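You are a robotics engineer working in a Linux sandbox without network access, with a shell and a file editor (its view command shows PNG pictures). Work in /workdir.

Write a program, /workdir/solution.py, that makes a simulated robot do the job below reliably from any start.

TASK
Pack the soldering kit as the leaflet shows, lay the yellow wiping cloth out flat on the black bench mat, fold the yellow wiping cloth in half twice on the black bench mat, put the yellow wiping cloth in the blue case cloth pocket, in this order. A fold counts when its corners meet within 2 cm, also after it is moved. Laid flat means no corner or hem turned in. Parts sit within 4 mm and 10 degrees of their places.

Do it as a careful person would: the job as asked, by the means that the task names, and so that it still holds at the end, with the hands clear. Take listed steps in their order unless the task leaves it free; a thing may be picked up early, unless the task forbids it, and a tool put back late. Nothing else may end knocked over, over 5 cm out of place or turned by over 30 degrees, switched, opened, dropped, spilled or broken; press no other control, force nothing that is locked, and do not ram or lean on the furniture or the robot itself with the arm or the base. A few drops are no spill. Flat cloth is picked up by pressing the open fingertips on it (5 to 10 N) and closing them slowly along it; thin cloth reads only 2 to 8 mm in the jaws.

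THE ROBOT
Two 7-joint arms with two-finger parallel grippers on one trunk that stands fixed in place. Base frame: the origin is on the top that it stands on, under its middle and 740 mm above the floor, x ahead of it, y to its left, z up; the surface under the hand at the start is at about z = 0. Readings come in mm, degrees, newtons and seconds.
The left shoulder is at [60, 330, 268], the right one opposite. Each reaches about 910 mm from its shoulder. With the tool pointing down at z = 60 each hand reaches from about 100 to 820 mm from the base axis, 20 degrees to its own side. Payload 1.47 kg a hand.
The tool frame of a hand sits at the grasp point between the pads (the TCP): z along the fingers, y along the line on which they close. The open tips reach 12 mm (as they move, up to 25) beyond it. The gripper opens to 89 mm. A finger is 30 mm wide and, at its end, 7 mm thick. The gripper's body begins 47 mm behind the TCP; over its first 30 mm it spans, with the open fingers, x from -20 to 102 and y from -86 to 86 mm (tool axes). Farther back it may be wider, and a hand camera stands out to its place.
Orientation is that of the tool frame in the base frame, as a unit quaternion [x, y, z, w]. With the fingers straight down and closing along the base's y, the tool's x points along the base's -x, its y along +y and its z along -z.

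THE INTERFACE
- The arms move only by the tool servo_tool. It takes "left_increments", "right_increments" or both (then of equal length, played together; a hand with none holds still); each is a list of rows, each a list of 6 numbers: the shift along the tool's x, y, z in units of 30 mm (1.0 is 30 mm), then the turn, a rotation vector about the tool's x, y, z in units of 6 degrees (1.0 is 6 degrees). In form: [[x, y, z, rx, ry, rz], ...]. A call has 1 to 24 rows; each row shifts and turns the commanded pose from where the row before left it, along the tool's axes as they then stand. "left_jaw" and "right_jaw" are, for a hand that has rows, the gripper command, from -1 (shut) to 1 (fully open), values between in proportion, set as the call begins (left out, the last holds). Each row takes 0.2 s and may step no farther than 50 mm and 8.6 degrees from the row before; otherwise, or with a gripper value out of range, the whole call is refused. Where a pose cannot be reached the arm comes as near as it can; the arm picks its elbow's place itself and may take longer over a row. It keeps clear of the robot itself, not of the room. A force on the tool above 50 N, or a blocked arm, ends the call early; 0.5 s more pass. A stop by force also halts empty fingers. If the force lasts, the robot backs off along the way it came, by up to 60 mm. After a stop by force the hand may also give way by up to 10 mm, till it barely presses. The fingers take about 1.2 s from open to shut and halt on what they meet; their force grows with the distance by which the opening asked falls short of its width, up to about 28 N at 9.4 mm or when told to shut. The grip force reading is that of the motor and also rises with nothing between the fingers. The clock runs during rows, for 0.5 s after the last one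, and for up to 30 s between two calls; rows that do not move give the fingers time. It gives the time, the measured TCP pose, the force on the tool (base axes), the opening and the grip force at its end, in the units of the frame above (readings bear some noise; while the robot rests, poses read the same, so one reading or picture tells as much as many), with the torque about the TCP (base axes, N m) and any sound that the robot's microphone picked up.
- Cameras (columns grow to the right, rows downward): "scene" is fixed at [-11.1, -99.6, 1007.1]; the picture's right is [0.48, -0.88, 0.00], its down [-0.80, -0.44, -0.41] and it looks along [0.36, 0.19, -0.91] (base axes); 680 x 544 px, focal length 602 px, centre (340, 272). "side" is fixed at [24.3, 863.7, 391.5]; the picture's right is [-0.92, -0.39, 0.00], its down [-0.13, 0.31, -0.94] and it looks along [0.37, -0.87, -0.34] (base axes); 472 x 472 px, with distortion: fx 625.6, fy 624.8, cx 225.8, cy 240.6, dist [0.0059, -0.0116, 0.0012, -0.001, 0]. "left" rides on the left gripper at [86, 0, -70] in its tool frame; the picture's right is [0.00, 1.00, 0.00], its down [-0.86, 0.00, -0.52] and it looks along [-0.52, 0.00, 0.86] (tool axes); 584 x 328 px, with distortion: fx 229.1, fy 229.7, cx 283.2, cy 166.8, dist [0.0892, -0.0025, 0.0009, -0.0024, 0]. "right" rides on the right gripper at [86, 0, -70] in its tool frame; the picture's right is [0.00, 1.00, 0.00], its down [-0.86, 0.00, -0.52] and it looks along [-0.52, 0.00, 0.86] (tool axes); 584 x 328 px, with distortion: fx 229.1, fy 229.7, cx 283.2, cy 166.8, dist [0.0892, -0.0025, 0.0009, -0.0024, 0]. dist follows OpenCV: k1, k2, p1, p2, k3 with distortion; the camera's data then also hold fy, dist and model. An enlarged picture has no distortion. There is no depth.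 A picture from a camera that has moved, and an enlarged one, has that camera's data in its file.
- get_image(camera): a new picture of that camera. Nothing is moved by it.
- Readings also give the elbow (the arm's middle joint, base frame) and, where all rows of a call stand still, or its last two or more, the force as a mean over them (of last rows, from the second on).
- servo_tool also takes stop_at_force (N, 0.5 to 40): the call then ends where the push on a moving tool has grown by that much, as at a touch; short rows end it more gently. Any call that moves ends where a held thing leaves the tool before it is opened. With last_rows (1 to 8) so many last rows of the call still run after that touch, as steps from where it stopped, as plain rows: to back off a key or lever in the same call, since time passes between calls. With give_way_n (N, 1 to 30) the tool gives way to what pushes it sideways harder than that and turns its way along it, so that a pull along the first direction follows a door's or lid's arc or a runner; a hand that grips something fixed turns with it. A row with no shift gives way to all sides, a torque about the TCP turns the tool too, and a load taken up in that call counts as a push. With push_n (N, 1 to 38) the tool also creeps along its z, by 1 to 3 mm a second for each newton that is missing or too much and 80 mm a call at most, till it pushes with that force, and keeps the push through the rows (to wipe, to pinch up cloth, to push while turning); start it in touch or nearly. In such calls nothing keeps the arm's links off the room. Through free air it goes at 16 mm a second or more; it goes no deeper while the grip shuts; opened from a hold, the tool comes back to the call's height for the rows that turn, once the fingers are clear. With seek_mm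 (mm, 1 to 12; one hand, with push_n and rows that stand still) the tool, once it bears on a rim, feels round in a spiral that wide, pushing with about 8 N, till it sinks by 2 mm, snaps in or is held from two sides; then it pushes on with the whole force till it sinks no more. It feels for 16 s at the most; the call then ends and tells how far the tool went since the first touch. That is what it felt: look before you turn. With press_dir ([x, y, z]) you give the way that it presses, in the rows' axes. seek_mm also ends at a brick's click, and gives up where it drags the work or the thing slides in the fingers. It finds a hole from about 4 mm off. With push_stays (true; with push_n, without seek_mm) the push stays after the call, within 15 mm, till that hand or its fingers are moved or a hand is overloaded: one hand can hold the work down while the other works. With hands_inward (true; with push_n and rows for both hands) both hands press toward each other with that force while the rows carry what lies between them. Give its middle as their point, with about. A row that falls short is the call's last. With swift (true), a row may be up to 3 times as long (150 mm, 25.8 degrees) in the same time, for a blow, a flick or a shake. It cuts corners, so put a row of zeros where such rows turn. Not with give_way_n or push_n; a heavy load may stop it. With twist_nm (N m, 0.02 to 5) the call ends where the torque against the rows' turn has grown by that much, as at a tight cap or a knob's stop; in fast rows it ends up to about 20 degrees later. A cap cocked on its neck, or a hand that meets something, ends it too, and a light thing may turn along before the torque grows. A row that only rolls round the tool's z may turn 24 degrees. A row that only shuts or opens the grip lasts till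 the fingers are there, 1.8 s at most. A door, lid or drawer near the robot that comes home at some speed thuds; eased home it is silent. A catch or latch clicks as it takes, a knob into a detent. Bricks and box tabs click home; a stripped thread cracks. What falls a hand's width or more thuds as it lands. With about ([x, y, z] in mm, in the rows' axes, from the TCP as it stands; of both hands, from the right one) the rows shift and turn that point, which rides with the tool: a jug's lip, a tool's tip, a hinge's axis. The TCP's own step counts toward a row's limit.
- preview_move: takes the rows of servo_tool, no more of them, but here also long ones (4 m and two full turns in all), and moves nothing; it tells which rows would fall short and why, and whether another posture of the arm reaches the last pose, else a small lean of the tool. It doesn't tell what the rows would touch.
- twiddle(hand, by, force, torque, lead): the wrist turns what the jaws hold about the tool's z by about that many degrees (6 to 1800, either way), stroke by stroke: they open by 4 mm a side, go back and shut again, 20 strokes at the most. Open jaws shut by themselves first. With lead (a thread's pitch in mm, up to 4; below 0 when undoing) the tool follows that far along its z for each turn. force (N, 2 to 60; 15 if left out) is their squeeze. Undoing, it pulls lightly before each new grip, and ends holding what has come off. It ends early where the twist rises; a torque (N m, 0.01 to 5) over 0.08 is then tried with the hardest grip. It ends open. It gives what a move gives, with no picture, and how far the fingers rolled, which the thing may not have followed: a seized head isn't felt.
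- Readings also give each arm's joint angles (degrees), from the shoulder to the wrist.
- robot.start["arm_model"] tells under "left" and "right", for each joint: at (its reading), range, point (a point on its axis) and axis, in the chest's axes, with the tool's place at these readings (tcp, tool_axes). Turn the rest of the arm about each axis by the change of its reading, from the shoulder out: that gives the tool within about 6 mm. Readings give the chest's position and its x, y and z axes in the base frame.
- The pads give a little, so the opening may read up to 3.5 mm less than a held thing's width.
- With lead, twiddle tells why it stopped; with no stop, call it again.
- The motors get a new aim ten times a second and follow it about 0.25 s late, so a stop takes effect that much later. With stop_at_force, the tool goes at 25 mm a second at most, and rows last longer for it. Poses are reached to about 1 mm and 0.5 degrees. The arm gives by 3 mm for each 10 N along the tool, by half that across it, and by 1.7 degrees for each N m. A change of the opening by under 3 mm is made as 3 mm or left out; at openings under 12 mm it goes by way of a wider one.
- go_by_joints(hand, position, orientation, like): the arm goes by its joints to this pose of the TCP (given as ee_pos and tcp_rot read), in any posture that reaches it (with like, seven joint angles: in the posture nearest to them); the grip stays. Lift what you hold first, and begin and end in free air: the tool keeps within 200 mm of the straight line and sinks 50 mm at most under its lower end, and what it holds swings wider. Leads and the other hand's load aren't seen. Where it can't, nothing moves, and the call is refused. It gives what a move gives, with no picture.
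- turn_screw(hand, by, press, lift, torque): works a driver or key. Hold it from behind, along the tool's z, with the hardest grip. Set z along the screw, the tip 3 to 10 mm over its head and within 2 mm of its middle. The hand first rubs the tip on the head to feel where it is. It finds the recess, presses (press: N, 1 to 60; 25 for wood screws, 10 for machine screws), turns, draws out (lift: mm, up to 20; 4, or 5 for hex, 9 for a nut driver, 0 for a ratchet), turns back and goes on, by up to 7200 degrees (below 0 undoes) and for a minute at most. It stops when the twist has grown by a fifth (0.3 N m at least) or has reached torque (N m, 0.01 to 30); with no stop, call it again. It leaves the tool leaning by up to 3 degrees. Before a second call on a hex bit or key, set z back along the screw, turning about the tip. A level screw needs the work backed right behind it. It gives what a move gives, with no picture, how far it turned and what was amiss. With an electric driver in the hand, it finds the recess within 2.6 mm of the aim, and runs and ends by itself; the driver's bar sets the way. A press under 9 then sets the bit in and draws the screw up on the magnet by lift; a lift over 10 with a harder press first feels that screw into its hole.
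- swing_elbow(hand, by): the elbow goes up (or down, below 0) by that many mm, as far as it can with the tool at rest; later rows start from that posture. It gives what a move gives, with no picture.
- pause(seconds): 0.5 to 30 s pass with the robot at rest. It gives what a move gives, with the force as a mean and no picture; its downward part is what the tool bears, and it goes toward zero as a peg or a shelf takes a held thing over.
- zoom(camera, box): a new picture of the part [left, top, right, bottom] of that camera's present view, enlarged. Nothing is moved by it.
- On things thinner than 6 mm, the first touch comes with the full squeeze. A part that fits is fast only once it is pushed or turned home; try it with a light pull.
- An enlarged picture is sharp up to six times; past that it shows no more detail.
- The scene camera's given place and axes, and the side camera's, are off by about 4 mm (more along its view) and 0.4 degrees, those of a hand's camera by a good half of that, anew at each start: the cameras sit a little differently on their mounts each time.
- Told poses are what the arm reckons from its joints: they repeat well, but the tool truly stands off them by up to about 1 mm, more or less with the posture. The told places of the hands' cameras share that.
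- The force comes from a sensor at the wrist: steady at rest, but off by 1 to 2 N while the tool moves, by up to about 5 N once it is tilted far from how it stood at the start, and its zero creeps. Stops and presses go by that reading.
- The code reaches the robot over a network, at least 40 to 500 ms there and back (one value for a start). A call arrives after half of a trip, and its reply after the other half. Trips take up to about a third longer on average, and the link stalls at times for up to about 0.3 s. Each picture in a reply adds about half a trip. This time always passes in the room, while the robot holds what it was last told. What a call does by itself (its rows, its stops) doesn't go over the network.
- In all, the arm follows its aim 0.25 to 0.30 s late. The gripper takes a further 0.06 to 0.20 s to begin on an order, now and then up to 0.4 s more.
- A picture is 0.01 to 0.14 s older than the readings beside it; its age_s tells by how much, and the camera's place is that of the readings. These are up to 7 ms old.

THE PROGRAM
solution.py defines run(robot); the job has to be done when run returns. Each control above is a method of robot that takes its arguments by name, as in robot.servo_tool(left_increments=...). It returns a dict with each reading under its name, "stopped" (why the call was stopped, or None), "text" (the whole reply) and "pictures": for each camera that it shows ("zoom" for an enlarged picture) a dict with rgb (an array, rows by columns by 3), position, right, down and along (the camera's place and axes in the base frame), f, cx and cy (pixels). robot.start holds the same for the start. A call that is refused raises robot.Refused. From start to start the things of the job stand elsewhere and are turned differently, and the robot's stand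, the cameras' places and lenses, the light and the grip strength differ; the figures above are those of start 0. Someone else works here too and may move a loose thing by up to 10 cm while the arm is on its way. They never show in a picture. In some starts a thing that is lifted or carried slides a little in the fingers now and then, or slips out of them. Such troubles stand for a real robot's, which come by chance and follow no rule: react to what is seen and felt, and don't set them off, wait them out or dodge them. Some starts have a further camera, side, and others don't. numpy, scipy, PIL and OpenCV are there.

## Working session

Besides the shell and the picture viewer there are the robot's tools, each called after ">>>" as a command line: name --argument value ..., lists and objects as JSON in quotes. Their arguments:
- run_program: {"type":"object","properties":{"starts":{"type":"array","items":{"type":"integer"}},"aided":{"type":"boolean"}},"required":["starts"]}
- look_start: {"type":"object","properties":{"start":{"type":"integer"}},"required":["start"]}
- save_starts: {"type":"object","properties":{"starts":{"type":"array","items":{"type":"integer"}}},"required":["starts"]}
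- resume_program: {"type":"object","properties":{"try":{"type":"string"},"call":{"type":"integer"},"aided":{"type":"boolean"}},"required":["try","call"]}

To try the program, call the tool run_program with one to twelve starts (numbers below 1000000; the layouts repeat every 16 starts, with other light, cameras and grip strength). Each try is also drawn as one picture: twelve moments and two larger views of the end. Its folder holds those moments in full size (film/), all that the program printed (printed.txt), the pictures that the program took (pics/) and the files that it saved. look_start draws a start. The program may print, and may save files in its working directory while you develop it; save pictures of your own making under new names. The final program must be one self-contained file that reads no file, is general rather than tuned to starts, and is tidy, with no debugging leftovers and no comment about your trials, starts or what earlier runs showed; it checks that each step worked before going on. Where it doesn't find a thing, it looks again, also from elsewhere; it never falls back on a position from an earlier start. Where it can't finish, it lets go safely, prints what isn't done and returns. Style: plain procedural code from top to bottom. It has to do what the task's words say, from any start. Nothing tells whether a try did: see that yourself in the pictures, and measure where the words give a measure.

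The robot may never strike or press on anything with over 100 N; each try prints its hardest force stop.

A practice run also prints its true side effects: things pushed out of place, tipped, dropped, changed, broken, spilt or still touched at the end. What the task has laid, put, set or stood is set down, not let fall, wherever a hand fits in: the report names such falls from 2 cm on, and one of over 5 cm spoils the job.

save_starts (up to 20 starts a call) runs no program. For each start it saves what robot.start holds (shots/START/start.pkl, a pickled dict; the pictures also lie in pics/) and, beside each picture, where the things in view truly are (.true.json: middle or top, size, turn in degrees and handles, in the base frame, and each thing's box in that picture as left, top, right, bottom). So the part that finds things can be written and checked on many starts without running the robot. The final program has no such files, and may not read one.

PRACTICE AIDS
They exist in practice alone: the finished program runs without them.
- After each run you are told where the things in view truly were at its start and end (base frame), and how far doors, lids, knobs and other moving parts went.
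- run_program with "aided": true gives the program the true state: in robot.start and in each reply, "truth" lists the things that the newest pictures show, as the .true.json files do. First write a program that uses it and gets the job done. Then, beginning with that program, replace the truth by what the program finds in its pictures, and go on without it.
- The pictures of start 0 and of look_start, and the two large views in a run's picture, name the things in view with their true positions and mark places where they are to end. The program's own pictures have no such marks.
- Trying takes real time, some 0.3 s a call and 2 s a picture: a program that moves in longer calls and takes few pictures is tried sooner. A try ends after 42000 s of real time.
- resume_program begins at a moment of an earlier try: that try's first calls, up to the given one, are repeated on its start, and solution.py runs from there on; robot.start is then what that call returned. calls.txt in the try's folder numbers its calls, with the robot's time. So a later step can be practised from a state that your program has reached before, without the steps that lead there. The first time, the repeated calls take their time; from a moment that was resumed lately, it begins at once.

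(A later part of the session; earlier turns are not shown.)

```bash
cd /workdir && cat src/c_find.py src/e_look.py src/y_run.py src/z_dev.py
```

```text
# ---------------------------------------------------------------- finding things

BENCH_CORNER, BENCH_SIZE = np.array([60, -750]), np.array([560, 1500])


def find_pattern(view, colour, pattern, height):
    """The level pose at which a weight pattern (4 mm cells) best matches a colour."""
    image = mask(view, colour)
    corner = BENCH_CORNER - 200
    shape = tuple((BENCH_SIZE + 400) // 4)
    seen = bench_map(view, np.ones_like(image), corner, shape, 4, height)
    plan = bench_map(view, image - np.median(image), corner, shape, 4, height)
    middle = (np.array(pattern.shape[::-1]) - 1) / 2
    best = -np.inf, None
    for angle in range(-24, 25, 3):
        turned = cv2.warpAffine(pattern, cv2.getRotationMatrix2D(tuple(middle), angle, 1), pattern.shape[::-1])
        _, score, _, (column, row) = cv2.minMaxLoc(cv2.matchTemplate(plan * seen, turned, cv2.TM_CCORR))
        if score > best[0]:
            best = score, frame((*(corner + 4 * (np.array([row, column]) + middle[::-1])), 0), turn('z', angle))
    return best[1]


def pattern_cells(half):
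    """The x and y of a pattern's cells, with room to turn it."""
    axis = np.arange(-max(half) - 60, max(half) + 61, 4.0)
    return np.meshgrid(axis, axis, indexing='ij')


def find_case(view, solids=()):
    x, y = pattern_cells(CASE_HALF)
    inside = (np.abs(x) < CASE_HALF[0]) & (np.abs(y) < CASE_HALF[1])
    near = (np.abs(x) < CASE_HALF[0] + 24) & (np.abs(y) < CASE_HALF[1] + 24)
    blue = inside & (x > HIGH_FOAM_X[1])
    for part in PARTS.values():
        cx, cy, *half = part['recess']
        if len(half) == 1:
            blue |= np.hypot(x - cx, y - cy) < half[0]
        else:
            blue |= (np.abs(x - cx) < half[0]) & (np.abs(y - cy) < half[1])
    guess = find_pattern(view, 'blue', np.where(blue, 1, -1.0 * near).astype(np.float32), LOW_FOAM)
    pose, _, support = snap([view], case_edges(solids), guess, (20, 20, 3, .3, .3, 5), 12)
    return frame((*pose[:2, 3], 0), turn('z', heading(pose))), support


def find_mat(view):
    x, y = pattern_cells(MAT_HALF)
    depth = np.minimum(MAT_HALF[0] - np.abs(x), MAT_HALF[1] - np.abs(y))
    pattern = np.select([depth > 50, depth > 0, depth > -24], [.3, 1, -1], 0).astype(np.float32)
    guess = find_pattern(view, 'mat', pattern, MAT_TOP)
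    edges = level_edges('black', *rectangle(0, 0, *MAT_HALF, MAT_TOP, 30))
    pose, _, support = snap([view], edges, guess, (20, 20, 0, 0, 0, 5), 12)
    return pose, support


def likeness(view, name, poses):
    """For each pose, how well the part's colours fill its outline and end there."""
    ways = lathe((0, 1))[::2, :2]
    scores = []
    for colour, vertices in PARTS[name]['pieces']:
        vertices = vertices[::4] if len(vertices) > 8 else vertices
        world = np.einsum('pij,vj->pvi', poses[:, :3, :3], vertices) + poses[:, None, :3, 3]
        pixels = project(view, world)
        middle = pixels.mean(1, keepdims=True)
        axis = np.linalg.svd(pixels - middle, full_matrices=False)
        stretch = np.einsum('dk,pk,pkj->pdj', ways, 1 / (axis.S + 1e-6), axis.Vh)
        rim = np.take_along_axis(pixels, (stretch @ pixels.transpose(0, 2, 1)).argmax(2)[..., None], 1)
        rim = (rim + np.roll(rim, 2, 1)) / 2
        outer = rim + unit(stretch + np.roll(stretch, 2, 1)) * 6 * pixels_per_mm(view, world.mean(1))[:, None, None]
        inner = np.concatenate([middle + (rim - middle) * share for share in (.65, .87)], 1)
        image = mask(view, colour)
        score = np.clip(sample(image, inner).mean(1) - sample(image, outer).mean(1), -1, 1)
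        scores.append(score * in_view(view, middle[:, 0]))
    return scores[0] if len(scores) == 1 else .7 * scores[0] + .3 * np.mean(scores[1:], 0)


def postures(name, usual):
    """The rotations in which a part may rest: the usual one, or the others."""
    upright, lying = [np.eye(3)], [turn('y', 90)]
    if 'brush' in name:
        return lying if usual else []
    if usual:
        return upright
    return lying + [turn('y', 180)] if is_round(name) else lying + [turn('x', 90)]


def find_part(view, name, usual=True, area=None, floor=lambda places: MAT_TOP):
    """The part's pose and how sure that is (0 to 1). area tells which places to search."""
    colour, vertices = PARTS[name]['pieces'][0]
    best = None, 0.0
    for posture in postures(name, usual):
        level = frame((0, 0, -apply(frame(rotation=posture), hull_of(name))[:, 2].min()), posture)
        middle = apply(level, vertices.mean(0))
        places = lattice(*[np.arange(c, c + s, 3.0) for c, s in zip(BENCH_CORNER, BENCH_SIZE)], [middle[2]])
        if area is not None:
            places = places[area(places)]
        places[:, 2] += floor(places)
        pixels = project(view, places)
        seeds = in_view(view, pixels)
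        if colour in COLOURS:
            seeds &= sample(mask(view, colour), pixels) > .3
        places = places[seeds]
        if not len(places):
            continue
        spins = [0] if is_round(name) and abs(posture[2, 2]) > .5 else range(0, 360 if is_round(name) else 180, 12)
        poses = []
        for spin in spins:
            batch = np.repeat([frame(rotation=turn('z', spin)) @ frame(-middle) @ level], len(places), 0)
            batch[:, :3, 3] += places
            poses.append(batch)
        scores = np.concatenate([likeness(view, name, batch) for batch in poses])
        poses, centres = np.concatenate(poses), np.tile(places, (len(spins), 1))
        for _ in range(3):
            index = scores.argmax()
            if scores[index] < .2:
                break
            pose, sure = refit(view, name, poses[index], 5)
            if sure > best[1]:
                best = pose, sure
            scores[np.linalg.norm(centres - centres[index], axis=1) < 20] = 0
    return best


def refit(view, name, pose, reach):
    """Fits a resting part near a pose. Returns its pose and how sure that is."""
    level = np.abs(pose[2, :3]) < .5
    freedom = np.r_[10 * level, 10 * ~level]
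    if is_round(name):
        freedom[5] = 0
    pose, _, support = snap([view], part_edges(name), pose, freedom, reach)
    return pose, support * float(ramp(likeness(view, name, pose[None])[0], .3, .5))


# ---------------------------------------------------------------- looking

def take(job, camera, around=None):
    """A new view from a camera, enlarged around some points if they are given."""
    if around is None:
        picture = job['robot'].get_image(camera=camera)['pictures'][camera]
    else:
        whole = job['cameras'][camera]
        mounted = tool(job, camera) @ whole['pose'] if camera in HANDS else whole['pose']
        pixels, size = project(whole, around, mounted), np.array(whole['rgb'].shape[1::-1])
        half = np.minimum(max(*(np.ptp(pixels, axis=0) / size), 1 / 6), 1) * size / 2
        middle = np.clip((pixels.min(0) + pixels.max(0)) / 2, half, size - half)
        box = [int(value) for value in np.r_[middle - half, middle + half]]
        picture = job['robot'].zoom(camera=camera, box=box)['pictures']['zoom']
    return prepare(picture, job['gains'][camera], job['mounts'][camera])


def block_around(pose, half, height):
    return apply(pose, brick(2 * half[0], 2 * half[1], height))


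def hiding(job, hand=None):
    """The solids that may hide some of the case: the parts and a looking hand's fingers."""
    solids = [apply(pose, hull_of(name)) for name, pose in job['parts'].items()]
    if hand in HANDS:
        solids += list(apply(tool(job, hand), box_corners(hand_boxes(opening(job, hand))[:6])))
    return solids


def view_stance(hand, place, yaw, height):
    """A stance from which the hand's camera looks down on a place."""
    back = turn('z', yaw) @ [.4 * (height + 70) - 86, 0, 0]
    return np.r_[place[:2] - back[:2], height, yaw, 0, 0]


def survey_case(job):
    """Finds the case and the mat, and with the case sets the cameras' errors right."""
    park(job)
    scene = take(job, 'scene')
    (job['case'], case_support), (job['mat'], mat_support) = find_case(scene), find_mat(scene)
    for y in (300, 0, -300):
        if min(case_support, mat_support) > .35:
            break
        hand = 'left' if y >= 0 else 'right'
        move(job, {hand: np.array([230, y, 380, 0, 0, 0.0])})
        view = take(job, hand)
        job['case'], case_support = max((job['case'], case_support), find_case(view), key=lambda found: found[1])
        job['mat'], mat_support = max((job['mat'], mat_support), find_mat(view), key=lambda found: found[1])
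        park(job)
    if min(case_support, mat_support) < .25:
        raise Unfinished('the case or the mat was not found')

    foam = job['case'] @ frame((-80, 0, 0))
    views = []
    for yaw in (180, 90, 0):
        travel(job, 'left', view_stance('left', np.maximum(foam[:3, 3], [285, -np.inf, 0]), yaw, 175))
        views.append(take(job, 'left', block_around(foam, (105, 115), HIGH_FOAM)))
    guess = find_case(views[-1])[0]
    job['case'], mount, support = snap(views, case_edges(), guess, (20, 20, 0, 0, 0, 5), 10, (2, 2, 2, .2, .2, .2))
    if support < .6:
        raise Unfinished('the case could not be measured')
    job['mounts']['left'] = mount
    park(job)
    calibrate(job, 'scene', (4, 4, 6, .4, .4, .4))
    travel(job, 'right', (*apply(job['case'], (-50, -150, 170)), -90, 45, 0))
    calibrate(job, 'right', (2, 2, 2, .2, .2, .2))


def calibrate(job, camera, freedom):
    view = take(job, camera, block_around(job['case'] @ frame((-70, 0, 0)), (115, 115), HIGH_FOAM))
    _, mount, support = snap([view], case_edges(hiding(job, camera)), job['case'], (0,) * 6, 15, freedom)
    log('calibrate', camera, support, mount[:3, 3])
    if support > .25:
        job['mounts'][camera] = job['mounts'][camera] @ mount


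def loose(job):
    return [name for name in PARTS if name not in job['packed']]


def work_area(job):
    """A test for places where a loose part can be: on or near the mat, short of the leaflet."""
    def inside(places):
        x, y, _ = apply(np.linalg.inv(job['mat']), places).T
        return (x > -MAT_HALF[0] - 120) & (x < MAT_HALF[0] + 10) & (np.abs(y) < MAT_HALF[1] + 120)
    return inside


def track(job, view, name, area=None, least=.5):
    """Updates a part's pose from a view. Returns whether the view shows the part."""
    shown = name in job['parts'] and in_view(view, project(view, job['parts'][name][:3, 3]))
    pose, sure = refit(view, name, job['parts'][name], 5) if shown else (None, 0)
    if sure < .6:
        pose, sure = max((pose, sure), find_part(view, name, area=area or work_area(job)), key=lambda found: found[1])
    if sure > least:
        job['parts'][name] = pose
    return sure > least


def lookouts(job):
    """Views of the mat and of the case from the hands' cameras, taken one by one as they are asked for."""
    for hand, base, place, yaw in (('left', 'mat', (-70, 30), 90), ('right', 'mat', (-70, -60), -90),
                                   ('left', 'mat', (0, 0), 0), ('left', 'case', (0, 0), 90)):
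        park(job, [other(hand)])
        travel(job, hand, view_stance(hand, apply(job[base], (*place, 0)), yaw, 230))
        yield take(job, hand)


def survey_parts(job, names):
    """Finds the named parts, from the scene camera or else from the hands' cameras. Returns the missing ones."""
    park(job)
    view = take(job, 'scene', block_around(job['mat'] @ frame((-20, 0, 0)), np.add(MAT_HALF, 30), 60))
    job['mat'] = max((job['mat'], .3), find_mat(view), key=lambda found: found[1])[0]
    cloth = bench_map(view, mask(view, 'yellow'), BENCH_CORNER, tuple(BENCH_SIZE // 8), 8, 10) > .5
    cells = np.argwhere(cv2.morphologyEx(cloth.astype(np.uint8), cv2.MORPH_OPEN, np.ones((9, 9))))
    job['cloth'] = np.c_[cells * 8 + BENCH_CORNER, np.full(len(cells), 12)]
    missing = [name for name in names if not track(job, view, name)]
    for view in lookouts(job) if missing else ():
        missing = [name for name in missing if not track(job, view, name)]
        if not missing:
            break
    return missing

# ---------------------------------------------------------------- the job

def begin(robot):
    """What the program knows, as it stands at the start."""
    job = dict(robot=robot, reading=robot.start, gains={}, mounts={}, cameras={}, parts={}, packed=[],
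               cloth=np.empty((0, 3)))
    for camera in ('scene', *HANDS):
        picture = robot.start['pictures'][camera]
        job['gains'][camera], job['mounts'][camera] = white_gains(picture['rgb']), np.eye(4)
        whole = job['cameras'][camera] = prepare(picture, job['gains'][camera], np.eye(4))
        if camera in HANDS:
            whole['pose'] = np.linalg.inv(tool(job, camera)) @ whole['pose']
    return job


def run(robot):
    job = begin(robot)
    try:
        pack_kit(job)
    except Unfinished as problem:
        print('Not done:', problem)
    park(job)
    take(job, 'scene')
    pickle.dump({k: v for k, v in job.items() if k != 'robot'}, open('job.pkl', 'wb'))


import pickle, traceback, time, os
np.set_printoptions(precision=1, suppress=True, linewidth=200)
_T0 = time.time()
_STATE = {}
def log(*a):
    with open('log.txt', 'a') as f:
        print('[%4d %5.1f #%d]' % (time.time() - _T0, _STATE.get('time', 0), _STATE.get('n', 0)), *[round(x, 2) if isinstance(x, float) else x for x in a], file=f)
def start_number():
    return int(os.getcwd().split('start')[-1].split('_')[0].split('/')[0])
class Spy:
    def __init__(self, robot):
        self.robot, self.start, self.Refused = robot, robot.start, robot.Refused
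    def __getattr__(self, name):
        def call(**k):
            t = time.time()
            _STATE['n'] = _STATE.get('n', 0) + 1
            r = getattr(self.robot, name)(**k)
            _STATE['last'] = r
            _STATE['time'] = r.get('time', _STATE.get('time', 0))
            with open('spy.txt', 'a') as f:
                print('#%d %s real %.1f sim %.1f' % (_STATE['n'], name, time.time() - t, _STATE['time']), {a: (len(b) if 'incr' in a else b) for a, b in k.items()},
                      r['text'].replace('\n', ' | ') if name not in ('get_image', 'zoom') else '', file=f)
            if r.get('truth'):
                with open('truth.txt', 'a') as f:
                    print(_STATE['n'], repr([(t['name'], t.get('centre', t.get('top')), t.get('yaw'), t.get('tilt'), t.get('own_corners')) for t in r['truth']]), file=f)
            return r
        return call
_run = run
def run(robot):
    _run(Spy(robot))
V = dict(sweep=0, push=1, wipe=5, W4=56)
def truth_cloth(job, camera=None):
    r = job['robot'].get_image(camera=camera) if camera else _STATE.get('last', {})
    for t in r.get('truth') or []:
        if t['name'] == 'yellow wiping cloth':
            log('     true', np.array(t['own_corners']).astype(int).tolist(), t.get('top_z'), t.get('lies_open'))
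            return np.array(t['own_corners'])
```

```bash
cd /workdir && cat src/g_cloth.py; cat e11.py; cat qc.py e9z.py; cat build.sh ex.sh cl.sh spc.sh
```

```text
# ---------------------------------------------------------------- seeing the cloth

CLOTH_SIZE = np.array([278, 336])
LAYER = 1.5
# The corners are listed near left, near right, far right, far left.
CORNER_SIGNS = np.array([[-1, 1], [-1, -1], [1, -1], [1, 1]])
# Each side of the cloth: its outward direction, and each hand's corner of it.
SIDES = {'left': ((0, 1), {'right': 0, 'left': 3}), 'right': ((0, -1), {'right': 1, 'left': 2}),
         'near': ((-1, 0), {'left': 0, 'right': 1}), 'far': ((1, 0), {'left': 3, 'right': 2})}


def cloth_rim(view, height, margin=8):
    """The rim of the largest yellow patch in a view, on a level plane; None unless it is seen whole."""
    shape = tuple(BENCH_SIZE // 2)
    plan = (bench_map(view, mask(view, 'yellow'), BENCH_CORNER, shape, 2, height) > .5).astype(np.uint8)
    plan = cv2.morphologyEx(cv2.morphologyEx(plan, cv2.MORPH_CLOSE, np.ones((3, 3))), cv2.MORPH_OPEN, np.ones((3, 3)))
    rim = max(cv2.findContours(plan, cv2.RETR_EXTERNAL, cv2.CHAIN_APPROX_NONE)[0], key=cv2.contourArea, default=None)
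    if rim is None or cv2.contourArea(rim) < 1500:
        return None
    rim = rim[:, 0, ::-1] * 2.0 + BENCH_CORNER
    return rim if in_view(view, project(view, np.c_[rim, np.full(len(rim), height)]), margin).all() else None


def look_at_cloth(job, base='mat'):
    """The cloth's rim as seen from above."""
    park(job)
    rim = cloth_rim(take(job, 'scene', block_around(job[base], (200, 230), 30)), 5)
    if rim is None:
        rim = cloth_rim(take(job, 'scene'), 5, -9)
    if rim is None:
        raise Unfinished('the cloth was not found')
    log('cloth', corners_of(rim).astype(int).tolist(), 'area %.3f' % (area_of(rim) / CLOTH_SIZE.prod()))
    truth_cloth(job)
    return rim


def corners_of(rim):
    return rim[(rim @ CORNER_SIGNS.T).argmax(0)]


def area_of(rim):
    return cv2.contourArea(rim.astype(np.float32))


def hem_places(rim, side, insets):
    """For each hand, the place on a side's hem that lies its inset away from its corner."""
    outward, indices = SIDES[side]
    corners = corners_of(rim)
    places = {}
    for hand in HANDS:
        along = unit(corners[indices[other(hand)]] - corners[indices[hand]])
        across = unit(outward - along * (along @ outward))
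        offsets = rim - corners[indices[hand]] - insets[hand] * along
        depth = (offsets @ across)[np.abs(offsets @ along) < 13].max()
        places[hand] = corners[indices[hand]] + insets[hand] * along + depth * across
    return places


# ---------------------------------------------------------------- handling the cloth

WRIST = 267
PINCH_WIDTH = 44
WIPE_WIDTH = 48


def reach_lean(hand, place, least=0):
    """How far the wrist has to lean along x and y, so that the arm neither folds up nor stretches out."""
    x, y = place[0] - 60, place[1] - 330 * SIDE[hand]
    ahead = math.sqrt(max(0, 275 ** 2 - y * y)) - x
    aside = abs(y) - math.sqrt(700 ** 2 - x * x)
    lean = np.degrees(np.arcsin(np.clip(np.array([ahead, aside]) / WRIST, 0, .7)))
    return np.array([max(lean[0], least), lean[1] * SIDE[hand]])


def tips_at(hand, place, height, yaw, width=0, slant=(0, 0)):
    """The stance with the fingertips' middle over a place and their lowest point at a height."""
    lean = reach_lean(hand, place, 12 if place[0] < 260 and abs(yaw) < 45 else 0) + slant
    rotation = Rotation.from_rotvec([-lean[1], lean[0], 0], degrees=True).as_matrix() @ turn('z', yaw) @ DOWN
    above = FINGER_HALF * abs(rotation[2, 0]) + (width / 2 + 7) * abs(rotation[2, 1])
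    return stance_of(frame(np.r_[place, height + above] - rotation[:, 2] * tip_reach(width), rotation), hand)


def jaws(hands, width):
    return {hand + '_jaw': 2 * width / FULL_OPENING - 1 for hand in hands}


def hold_still(job, hands, rows, **options):
    job['reading'] = job['robot'].servo_tool(**{hand + '_increments': [[0.0] * 6] * rows for hand in hands}, **options)
    return job['reading']['stopped']


def come_over(job, goals, width):
    """Brings the hands from above to these stances."""
    set_jaws(job, {hand: width for hand in goals})
    for lift, speed in ((150, 220), (25, 220), (0, 100)):
        stopped = move(job, {hand: goal + lift * UP for hand, goal in goals.items()}, speed)
        off = {hand: stance(job, hand) - goal - lift * UP for hand, goal in goals.items()}
        if stopped or max(np.abs(each).max() for each in off.values()) > 4:
            log('  OFF', lift, stopped, off)


def lift_off(job, hands):
    move(job, {hand: stance(job, hand) + 140 * UP for hand in hands}, 180)


def drag_side(job, rim, side, targets):
    """Presses on the two corners of one side and draws them to their targets."""
    outward, indices = SIDES[side]
    outward, corners = np.array(outward), corners_of(rim)
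    starts = {hand: place - 12 * outward for hand, place in hem_places(rim, side, dict(left=18, right=18)).items()}
    ends = {hand: starts[hand] + targets[index] - corners[index] for hand, index in indices.items()}
    yaws = {hand: 90 * SIDE[hand] * abs(outward[0]) for hand in HANDS}
    if V['sweep'] and side == 'left' and ends['right'][1] - starts['right'][1] > 150:
        come_over(job, {hand: tips_at(hand, starts[hand] + [0, 28 * (hand == 'right')], 7.5, yaws[hand]) for hand in HANDS}, 0)
        starts['right'] = starts['right'] - [0, 22]
        move(job, {'right': tips_at('right', starts['right'], 7.5, 0)}, 60)
        take(job, 'right'); truth_cloth(job, 'right')
    else:
        come_over(job, {hand: tips_at(hand, starts[hand], 8, yaws[hand]) for hand in HANDS}, 0)
    count = int(np.clip(max(np.linalg.norm(ends[hand] - starts[hand]) for hand in HANDS) / 10, 3, 24))
    if V['push']:
        stopped = hold_still(job, HANDS, 4, push_n=5)
        paths = {hand: np.array([tips_at(hand, place, 0, yaws[hand]) for place in np.linspace(starts[hand], ends[hand], count + 1)])
                 for hand in HANDS}
        log('  pressed', bool(stopped), [(stance(job, hand) - paths[hand][0])[:3] for hand in HANDS], [job['reading'][hand + '_force'] for hand in HANDS])
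        stopped = follow(job, {hand: path[1:] - path[0] + stance(job, hand) for hand, path in paths.items()}, push_n=5)
    else:
        paths = {hand: np.array([tips_at(hand, place, 1.5, yaws[hand]) for place in np.linspace(starts[hand], ends[hand], count + 1)])
                 for hand in HANDS}
        stopped = follow(job, {hand: np.vstack([path[0] + 2 * UP, path[0], path[0], path[1:]]) for hand, path in paths.items()})
    log('  dragged', side, stopped, [(stance(job, hand) - paths[hand][-1])[:3] for hand in HANDS], [job['reading'][hand + '_force'] for hand in HANDS])
    lift_off(job, HANDS)


def lay_flat(job):
    targets = apply(job['mat'], np.c_[CORNER_SIGNS * CLOTH_SIZE / 2 + [6, 0], np.zeros(4)])[:, :2]
    for attempt in range(5):
        rim = look_at_cloth(job)
        corners = corners_of(rim)
        lengths = np.linalg.norm(corners - np.roll(corners, -1, 0), axis=1)
        lacks = {side: max((targets - corners)[index] @ outward for index in indices.values())
                 for side, (outward, indices) in SIDES.items()}
        log('  lengths', lengths, lacks)
        if (lengths > np.tile(CLOTH_SIZE[::-1], 2) - 10).all() and max(lacks.values()) < 16 or attempt == 4:
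            return rim
        drag_side(job, rim, max(lacks, key=lacks.get), targets)


def pinch_hem(job, places, inward, yaws, layers, width=PINCH_WIDTH):
    """With one finger on the cloth and one beside it, each hand gathers a hem. Returns whether all hold it."""
    slant = -inward * math.degrees(math.atan((LAYER * layers - .4) / (width + 7)))
    come_over(job, {hand: tips_at(hand, place + (width / 2 - 4) * inward, 4 + 2 * layers, yaws[hand], width, slant)
                    for hand, place in places.items()}, width)
    stopped = hold_still(job, places, 3, push_n=8)
    log('  pressed', bool(stopped), [(stance(job, hand)[2:], job['reading'][hand + '_force']) for hand in places])
    steps = np.outer([1, 2, 3], np.r_[inward * (width / 2 - 3) / 3, 0, 0, 0, 0])
    stopped = follow(job, {hand: stance(job, hand) + steps for hand in places}, push_n=8, **jaws(places, 0))
    first = [(opening(job, hand), job['reading'][hand + '_grasp_force']) for hand in places]
    weak = [hand for hand in places if job['reading'][hand + '_grasp_force'] < 12]
    if weak:
        hold_still(job, weak, 1, **jaws(weak, max(opening(job, hand) for hand in weak) + 4))
        hold_still(job, weak, 1, **jaws(weak, 0))
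    move(job, {hand: stance(job, hand) + 14 * UP for hand in places}, 60)
    log('  pinched', bool(stopped), first, [(opening(job, hand), job['reading'][hand + '_grasp_force']) for hand in places])
    truth_cloth(job, 'left')
    return all(opening(job, hand) > 1.2 for hand in places)


def fold(job, rim, side, opposite, insets, layers):
    """Carries one side of the cloth over onto the opposite one."""
    starts, ends = hem_places(rim, side, insets), hem_places(rim, opposite, insets)
    way = unit(sum(ends[hand] - starts[hand] for hand in HANDS))
    skew = math.degrees(math.atan2(np.cross(np.r_[SIDES[opposite][0], 0], np.r_[way, 0])[2], way @ SIDES[opposite][0]))
    yaws = {hand: skew + (270 * SIDE[hand] if side == 'far' else 0) for hand in HANDS}
    if not pinch_hem(job, starts, way, yaws, layers):
        set_jaws(job, {hand: 40 for hand in HANDS})
        lift_off(job, HANDS)
        return False
    gathered, top = PINCH_WIDTH - 6, MAT_TOP + 2 * layers * LAYER
    span = np.mean([np.linalg.norm(ends[hand] - starts[hand]) for hand in HANDS])
    phases = np.linspace(0, np.pi, 19)[1:]
    stopped = follow(job, {hand: [tips_at(hand, starts[hand] + gathered * way + (1 - math.cos(phase)) / 2 * (ends[hand] - starts[hand] - (2 * gathered + 2) * way),
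                                top + 9 + (span / 2 - 57) * abs(math.sin(phase)) ** 1.3, yaws[hand]) for phase in phases] for hand in HANDS})
    log('  over', stopped, [(opening(job, hand), (stance(job, hand) - tips_at(hand, ends[hand] - (gathered + 2) * way, top + 9, yaws[hand]))[:3]) for hand in HANDS])
    truth_cloth(job, 'left')
    stopped = follow(job, {hand: [tips_at(hand, ends[hand] + ahead * way, top + V['wipe'], yaws[hand], WIPE_WIDTH) for ahead in (-34, -28, -22, -22, -12, -2, 8, 18)]
                 for hand in HANDS}, **jaws(HANDS, WIPE_WIDTH))
    log('  wiped', stopped, [job['reading'][hand + '_force'] for hand in HANDS])
    lift_off(job, HANDS)
    return True


def stow(job, rim):
    """Takes the folded cloth by its last fold and lays it in the pocket."""
    corners = corners_of(rim)
    half = np.linalg.norm(corners[3] - corners[2]) / 2
    place = hem_places(rim, 'far', dict(left=half, right=half))['left']
    way = unit(corners[0] + corners[1] - corners[2] - corners[3])
    length = np.linalg.norm(corners[0] + corners[1] - corners[2] - corners[3]) / 2
    width = V['W4']
    if not pinch_hem(job, {'left': place}, way, {'left': math.degrees(math.atan2(way[1], way[0])) % 360 - 90}, 4, width):
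        return False
    hanging = length - (width - 6)
    pocket = job['case'] @ frame(((HIGH_FOAM_X[1] + CASE_HALF[0] - CASE_WALL) / 2, 0, 0))
    yaw = 90 + heading(pocket)

    def over_pocket(x, height, width=0):
        return tips_at('left', apply(pocket, (x - length / 2, 0, 0))[:2], height, yaw, width)
    here = stance(job, 'left')
    move(job, {'left': here + np.r_[way * hanging * .6, hanging - 10, 0, 0, 0]}, 100)
    move(job, {'left': here + np.r_[way * hanging * .6, hanging + 60, 0, 0, 0]}, 100)
    log('  hanging', opening(job, 'left')); truth_cloth(job, 'scene')
    high = over_pocket(40, hanging + 70)
    move(job, {'left': np.r_[high[0], stance(job, 'left')[1], high[2:]]}, 120)
    move(job, {'left': high}, 120)
    move(job, {'left': over_pocket(5, hanging + 30)}, 80)
    truth_cloth(job, 'scene')
    follow(job, {'left': [over_pocket(x, z) for x, z in np.vstack([np.linspace((5, hanging + 30), (12, hanging), 4)[1:], np.linspace((12, hanging), (hanging, 20), 10)[1:]])]})
    truth_cloth(job, 'left')
    set_jaws(job, {'left': 44})
    lift_off(job, ['left'])
    return True


def fold_and_stow(job):
    rim = lay_flat(job)
    if not fold(job, rim, 'left', 'right', dict(left=17, right=17), 1):
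        return
    rim = look_at_cloth(job)
    if not fold(job, rim, 'far', 'near', dict(left=25, right=22), 2):
        return
    rim = look_at_cloth(job)
    stow(job, rim)
    look_at_cloth(job, 'case')
def tips(hand, place, height, yaw, width=0, lean=(0, 0)):
    rotation = Rotation.from_rotvec([-lean[1], lean[0], 0], degrees=True).as_matrix() @ turn('z', yaw) @ DOWN
    above = FINGER_HALF * abs(rotation[2, 0]) + (width / 2 + 7) * abs(rotation[2, 1])
    return stance_of(frame(np.r_[place, height + above] - rotation[:, 2] * tip_reach(width), rotation), hand)
def sweep(job, ways, counts, **k):
    first = {h: stance(job, h) for h in ways[0]}
    ways = [first] + ways
    s = follow(job, {h: np.vstack([np.linspace(a[h], b[h], n + 1)[1:] for a, b, n in zip(ways, ways[1:], counts)]) for h in first}, **k)
    off = {h: stance(job, h) - ways[-1][h] for h in first}
    if s or max(np.abs(o).max() for o in off.values()) > 4: log('OFF', s, off)
def drag1(job, hand, a, b, yaw, W=20):
    come_over(job, {hand: tips(hand, a, 8, yaw, W)}, W)
    hold_still(job, [hand], 4, push_n=5)
    s = follow(job, {hand: stance(job, hand) + np.outer(np.arange(1, 11) / 10, np.r_[b - a, 0, 0, 0, 0])}, push_n=5)
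    log('drag', s)
    lift_off(job, [hand])
def pinch2(job, places, inward, yaws, layers, width, out=3):
    slant = -inward * math.degrees(math.atan((LAYER * layers - .4) / (width + 7)))
    come_over(job, {hand: tips(hand, place + (width / 2 - out) * inward, 4 + 2 * layers, yaws[hand], width, slant) for hand, place in places.items()}, width)
    stopped = hold_still(job, places, 3, push_n=8)
    steps = np.outer([1, 2, 3], np.r_[inward * (width / 2 - 3) / 3, 0, 0, 0, 0])
    stopped = follow(job, {hand: stance(job, hand) + steps for hand in places}, push_n=8, **jaws(places, 0)) or stopped
    weak = [hand for hand in places if job['reading'][hand + '_grasp_force'] < 12]
    if weak:
        hold_still(job, weak, 1, **jaws(weak, max(opening(job, hand) for hand in weak) + 4))
        hold_still(job, weak, 1, **jaws(weak, 0))
    move(job, {hand: stance(job, hand) + 14 * UP for hand in places}, 60)
    log('  pinched', width, bool(stopped), len(weak), [(opening(job, hand), job['reading'][hand + '_grasp_force']) for hand in places])
    return [hand for hand in places if opening(job, hand) < 1.2]
def tr(job, camera):
    r = job['robot'].get_image(camera=camera)
    for t in r.get('truth') or []:
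        if t['name'] == 'yellow wiping cloth': return np.array(t['own_corners']), t['top_z'], t['lies_open']
    return np.zeros((4, 3)), 0, 0
def near_two(c, x):
    n = c[np.argsort(c[:, 0])[:2]]; n = n[np.argsort(-n[:, 1])]
    return [(int(x - p[0]), int(p[2])) for p in n]
RELEASES = {'stay': ([], []), 'low': ([(34, 5)], [4]), 'arc': ([(10, 6), (20, 12), (30, 20), (45, 24)], [1] * 4), 'flick': ([(0, 6), (55, 6)], [1, 2]), 'mid': ([(6, 11), (55, 11)], [1, 5])}
def flip_lay(job, rim, W, inset, release, leans):
    m = job['mat'][:3, 3]; yaws = {'left': 90, 'right': -90}; back = A(-1, 0)
    places = hem_places(rim, 'far', dict(left=inset, right=inset))
    failed = pinch2(job, places, back, yaws, 1, W)
    G = {h: W - 6 for h in HANDS}
    if failed:
        c = tr(job, 'left')[0]; f = c[np.argsort(c[:, 0])[2:]]; f = f[np.argsort(-f[:, 1])]
        for h in failed: G[h] = 38
        if pinch2(job, {h: A(max(f[HANDS.index(h), 0], places[h][0] - 25), places[h][1]) for h in failed}, back, yaws, 1, 44): return False
    half = np.linalg.norm(places['left'] - places['right']) / 2 - 1
    y0 = (places['left'][1] + places['right'][1]) / 2
    H = 278 - (W - 6)
    def both(x, z, y=m[1], share=0, width=0): return {h: tips(h, A(x + G[h] - (W - 6) - width / 2 * math.cos(math.radians(leans[h])), y + SIDE[h] * half), z, yaws[h], width, (leans[h] * share, 0)) for h in HANDS}
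    X0 = m[0] + 152
    sweep(job, [both(390, 110, y0), both(410, H + 35, (y0 + m[1]) / 2), both(X0 - 10, H + 35), both(X0, H + 25), both(X0, H + 20)], (4, 7, 5, 2, 2))
    x = X0 - H - 6
    sweep(job, [both(X0 - 6, H - 3), both(X0 - H + 50, 48, share=.9), both(x, 13, share=1)], (2, 12, 5))
    a = tr(job, 'left')[0]
    sweep(job, [both(x, 7.5, share=1, width=48)] * 2, (3, 1), **jaws(HANDS, 48))
    b = tr(job, 'left')[0]
    ways, counts = RELEASES[release]
    if ways: sweep(job, [both(x - s, 3.5 + h, share=1, width=48) for s, h in ways], counts)
    lift_off(job, HANDS)
    c, top, share = tr(job, 'left')
    log('RESULT W', W, 'inset', inset, release, 'held', near_two(a, x), 'open', near_two(b, x), 'end', near_two(c, x), 'far', (c[np.argsort(c[:, 0])[2:]][:, ::2] - [X0, 0]).astype(int).tolist(), top, share)
    return True
def run(robot):
    n = start_number(); k = n // 16
    W, inset = {0: 44, 12: 36, 15: 30}[n % 16], (17, 45, 17, 32)[k]
    job = begin(Spy(robot))
    quick_clear(job)
    leans = dict(left=24, right=8) if n % 16 != 15 else dict(left=8, right=24)
    rim = look_at_cloth(job)
    a = hem_places(rim, 'left', dict(left=24, right=24))['left'] - [0, 12]
    drag1(job, 'left', a, a + [0, 105], 90)
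    order = list(RELEASES); order = order[k:] + order[:k]
    for release in order + order[:1]:
        rim = look_at_cloth(job)
        if not flip_lay(job, rim, W, inset, release, leans): break
    look_at_cloth(job)
def A(*a): return np.array(a, float)
def quick_clear(job):
    move(job, {h: parking(h) for h in HANDS}, 240)
    scene = take(job, 'scene')
    job['case'], job['mat'] = find_case(scene)[0], find_mat(scene)[0]
    T = {t['name']: t for t in job['robot'].start['truth'] + job['robot'].get_image(camera='scene')['truth']}
    job['mat'] = frame((*T['black bench mat']['top'][:2], 0))
    job['case'] = frame((345, job['mat'][1, 3] + 330, 0))
    dy = job['mat'][1, 3]
    calibrate(job, 'scene', (4, 4, 6, .4, .4, .4))
    items = [t for n, t in T.items() if any(n.endswith(k.split()[1]) for k in PARTS)]
    items.sort(key=lambda t: -t['foot_top_z'][1])
    view = None
    def line(a, b):
        n = math.ceil(max(np.linalg.norm((b - a)[:3]) / 48, np.abs(b - a)[3:].sum() / 8) + .01)
        return list(np.linspace(a, b, n + 1)[1:])
    for i, t in enumerate(items):
        p = np.array(t['centre']); yaw = 0 if p[0] > 400 else 45
        if 'brush' in t['name']:
            pose = find_part(scene, t['name'].split()[0] + ' brush', area=work_area(job))[0]
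            yaw = (math.degrees(math.atan2(pose[1, 2], pose[0, 2])) + 10) % 180 - 10
            p = p - 18 * pose[:3, 2]
        elif t['size'][0] != t['size'][1]:
            yaw = (t['yaw'] + 10) % 180 - 10
        z = max(t['foot_top_z'][1] - 10, 32) if t['foot_top_z'][1] < 70 else t['foot_top_z'][1] - 28
        g = A(p[0], p[1], z, yaw, 0, 0); up = A(p[0], p[1], 190 if i < 2 else 130, yaw, 0, 0)
        here = stance(job, 'left')
        w = (t['size'][0] if t['size'][0] == t['size'][1] else 32) + 22
        follow(job, {'left': line(here, up) + [up] + line(up, g)}, left_jaw=2 * w / 89 - 1)
        set_jaws(job, {'left': 0})
        out = A(250 + 25 * i, 520 + dy + 45 * (i % 2), up[2], yaw, 0, 0)
        follow(job, {'left': line(stance(job, 'left'), up) + line(up, out) + line(out, A(*out[:2], z + 50, *out[3:]))})
        set_jaws(job, {'left': w})
        move(job, {'left': out}, 240)
    move(job, {'left': parking('left')}, 240)

_exp = run
def run(robot):
    try: _exp(robot)
    except Exception: log(traceback.format_exc())
#!/bin/sh
# build.sh [extra file]: development build (with logging); the final one leaves out z_dev
cd /workdir; cat src/[a-z]_*.py $1 > solution.py; python3 -c "import solution"
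#!/bin/sh
# ex.sh RUN efile : embed the job state of RUN, then build with efile
cd /workdir; python3 - $1 > /tmp/state.py <<'P'
import pickle,sys,base64
j=pickle.load(open('runs/%s/job.pkl'%sys.argv[1],'rb'))
for c in j['cameras'].values(): c['rgb']=c['rgb'].shape; c['masks']={}
print('_JOB=%r'%base64.b64encode(pickle.dumps(j)))
P
cat e0.py >> /tmp/state.py; cat $2 >> /tmp/state.py; ./build.sh /tmp/state.py
#!/bin/sh
# cl.sh RUN starts... : compact cloth log
r=$1; shift
for s in "$@"; do echo "== $s"; sed -e "s/'centre': \[[^]]*\], //; s/'own_corners'://; s/'lies_open'://; s/'top_z'://; s/array//g; s/  */ /g; s/[{}']//g; s/^\[ *[0-9]* */[/" runs/${r}_start$s/log.txt | grep -v -e '^.* start ' | cut -c1-${W:-170}; done
#!/bin/sh
# spc.sh RUN 'n|n' : compact replies
grep -E "^#($2) " runs/$1/spy.txt | sed -E 's/(left|right)_(tcp_rot|joint angles|elbow|mean force): \[[^]]*\] \| //g; s/(left|right) joints allow[^|]*\| //g; s/chest.*//; s/servo_tool real [0-9.]* //; s/_increments//g; s/left_/L/g; s/right_/R/g; s/ee_pos: //g; s/time: [0-9.]* . //; s/ft_torque/tq/g; s/grasp_force/gf/g; s/opening/o/g' | cut -c1-420
```

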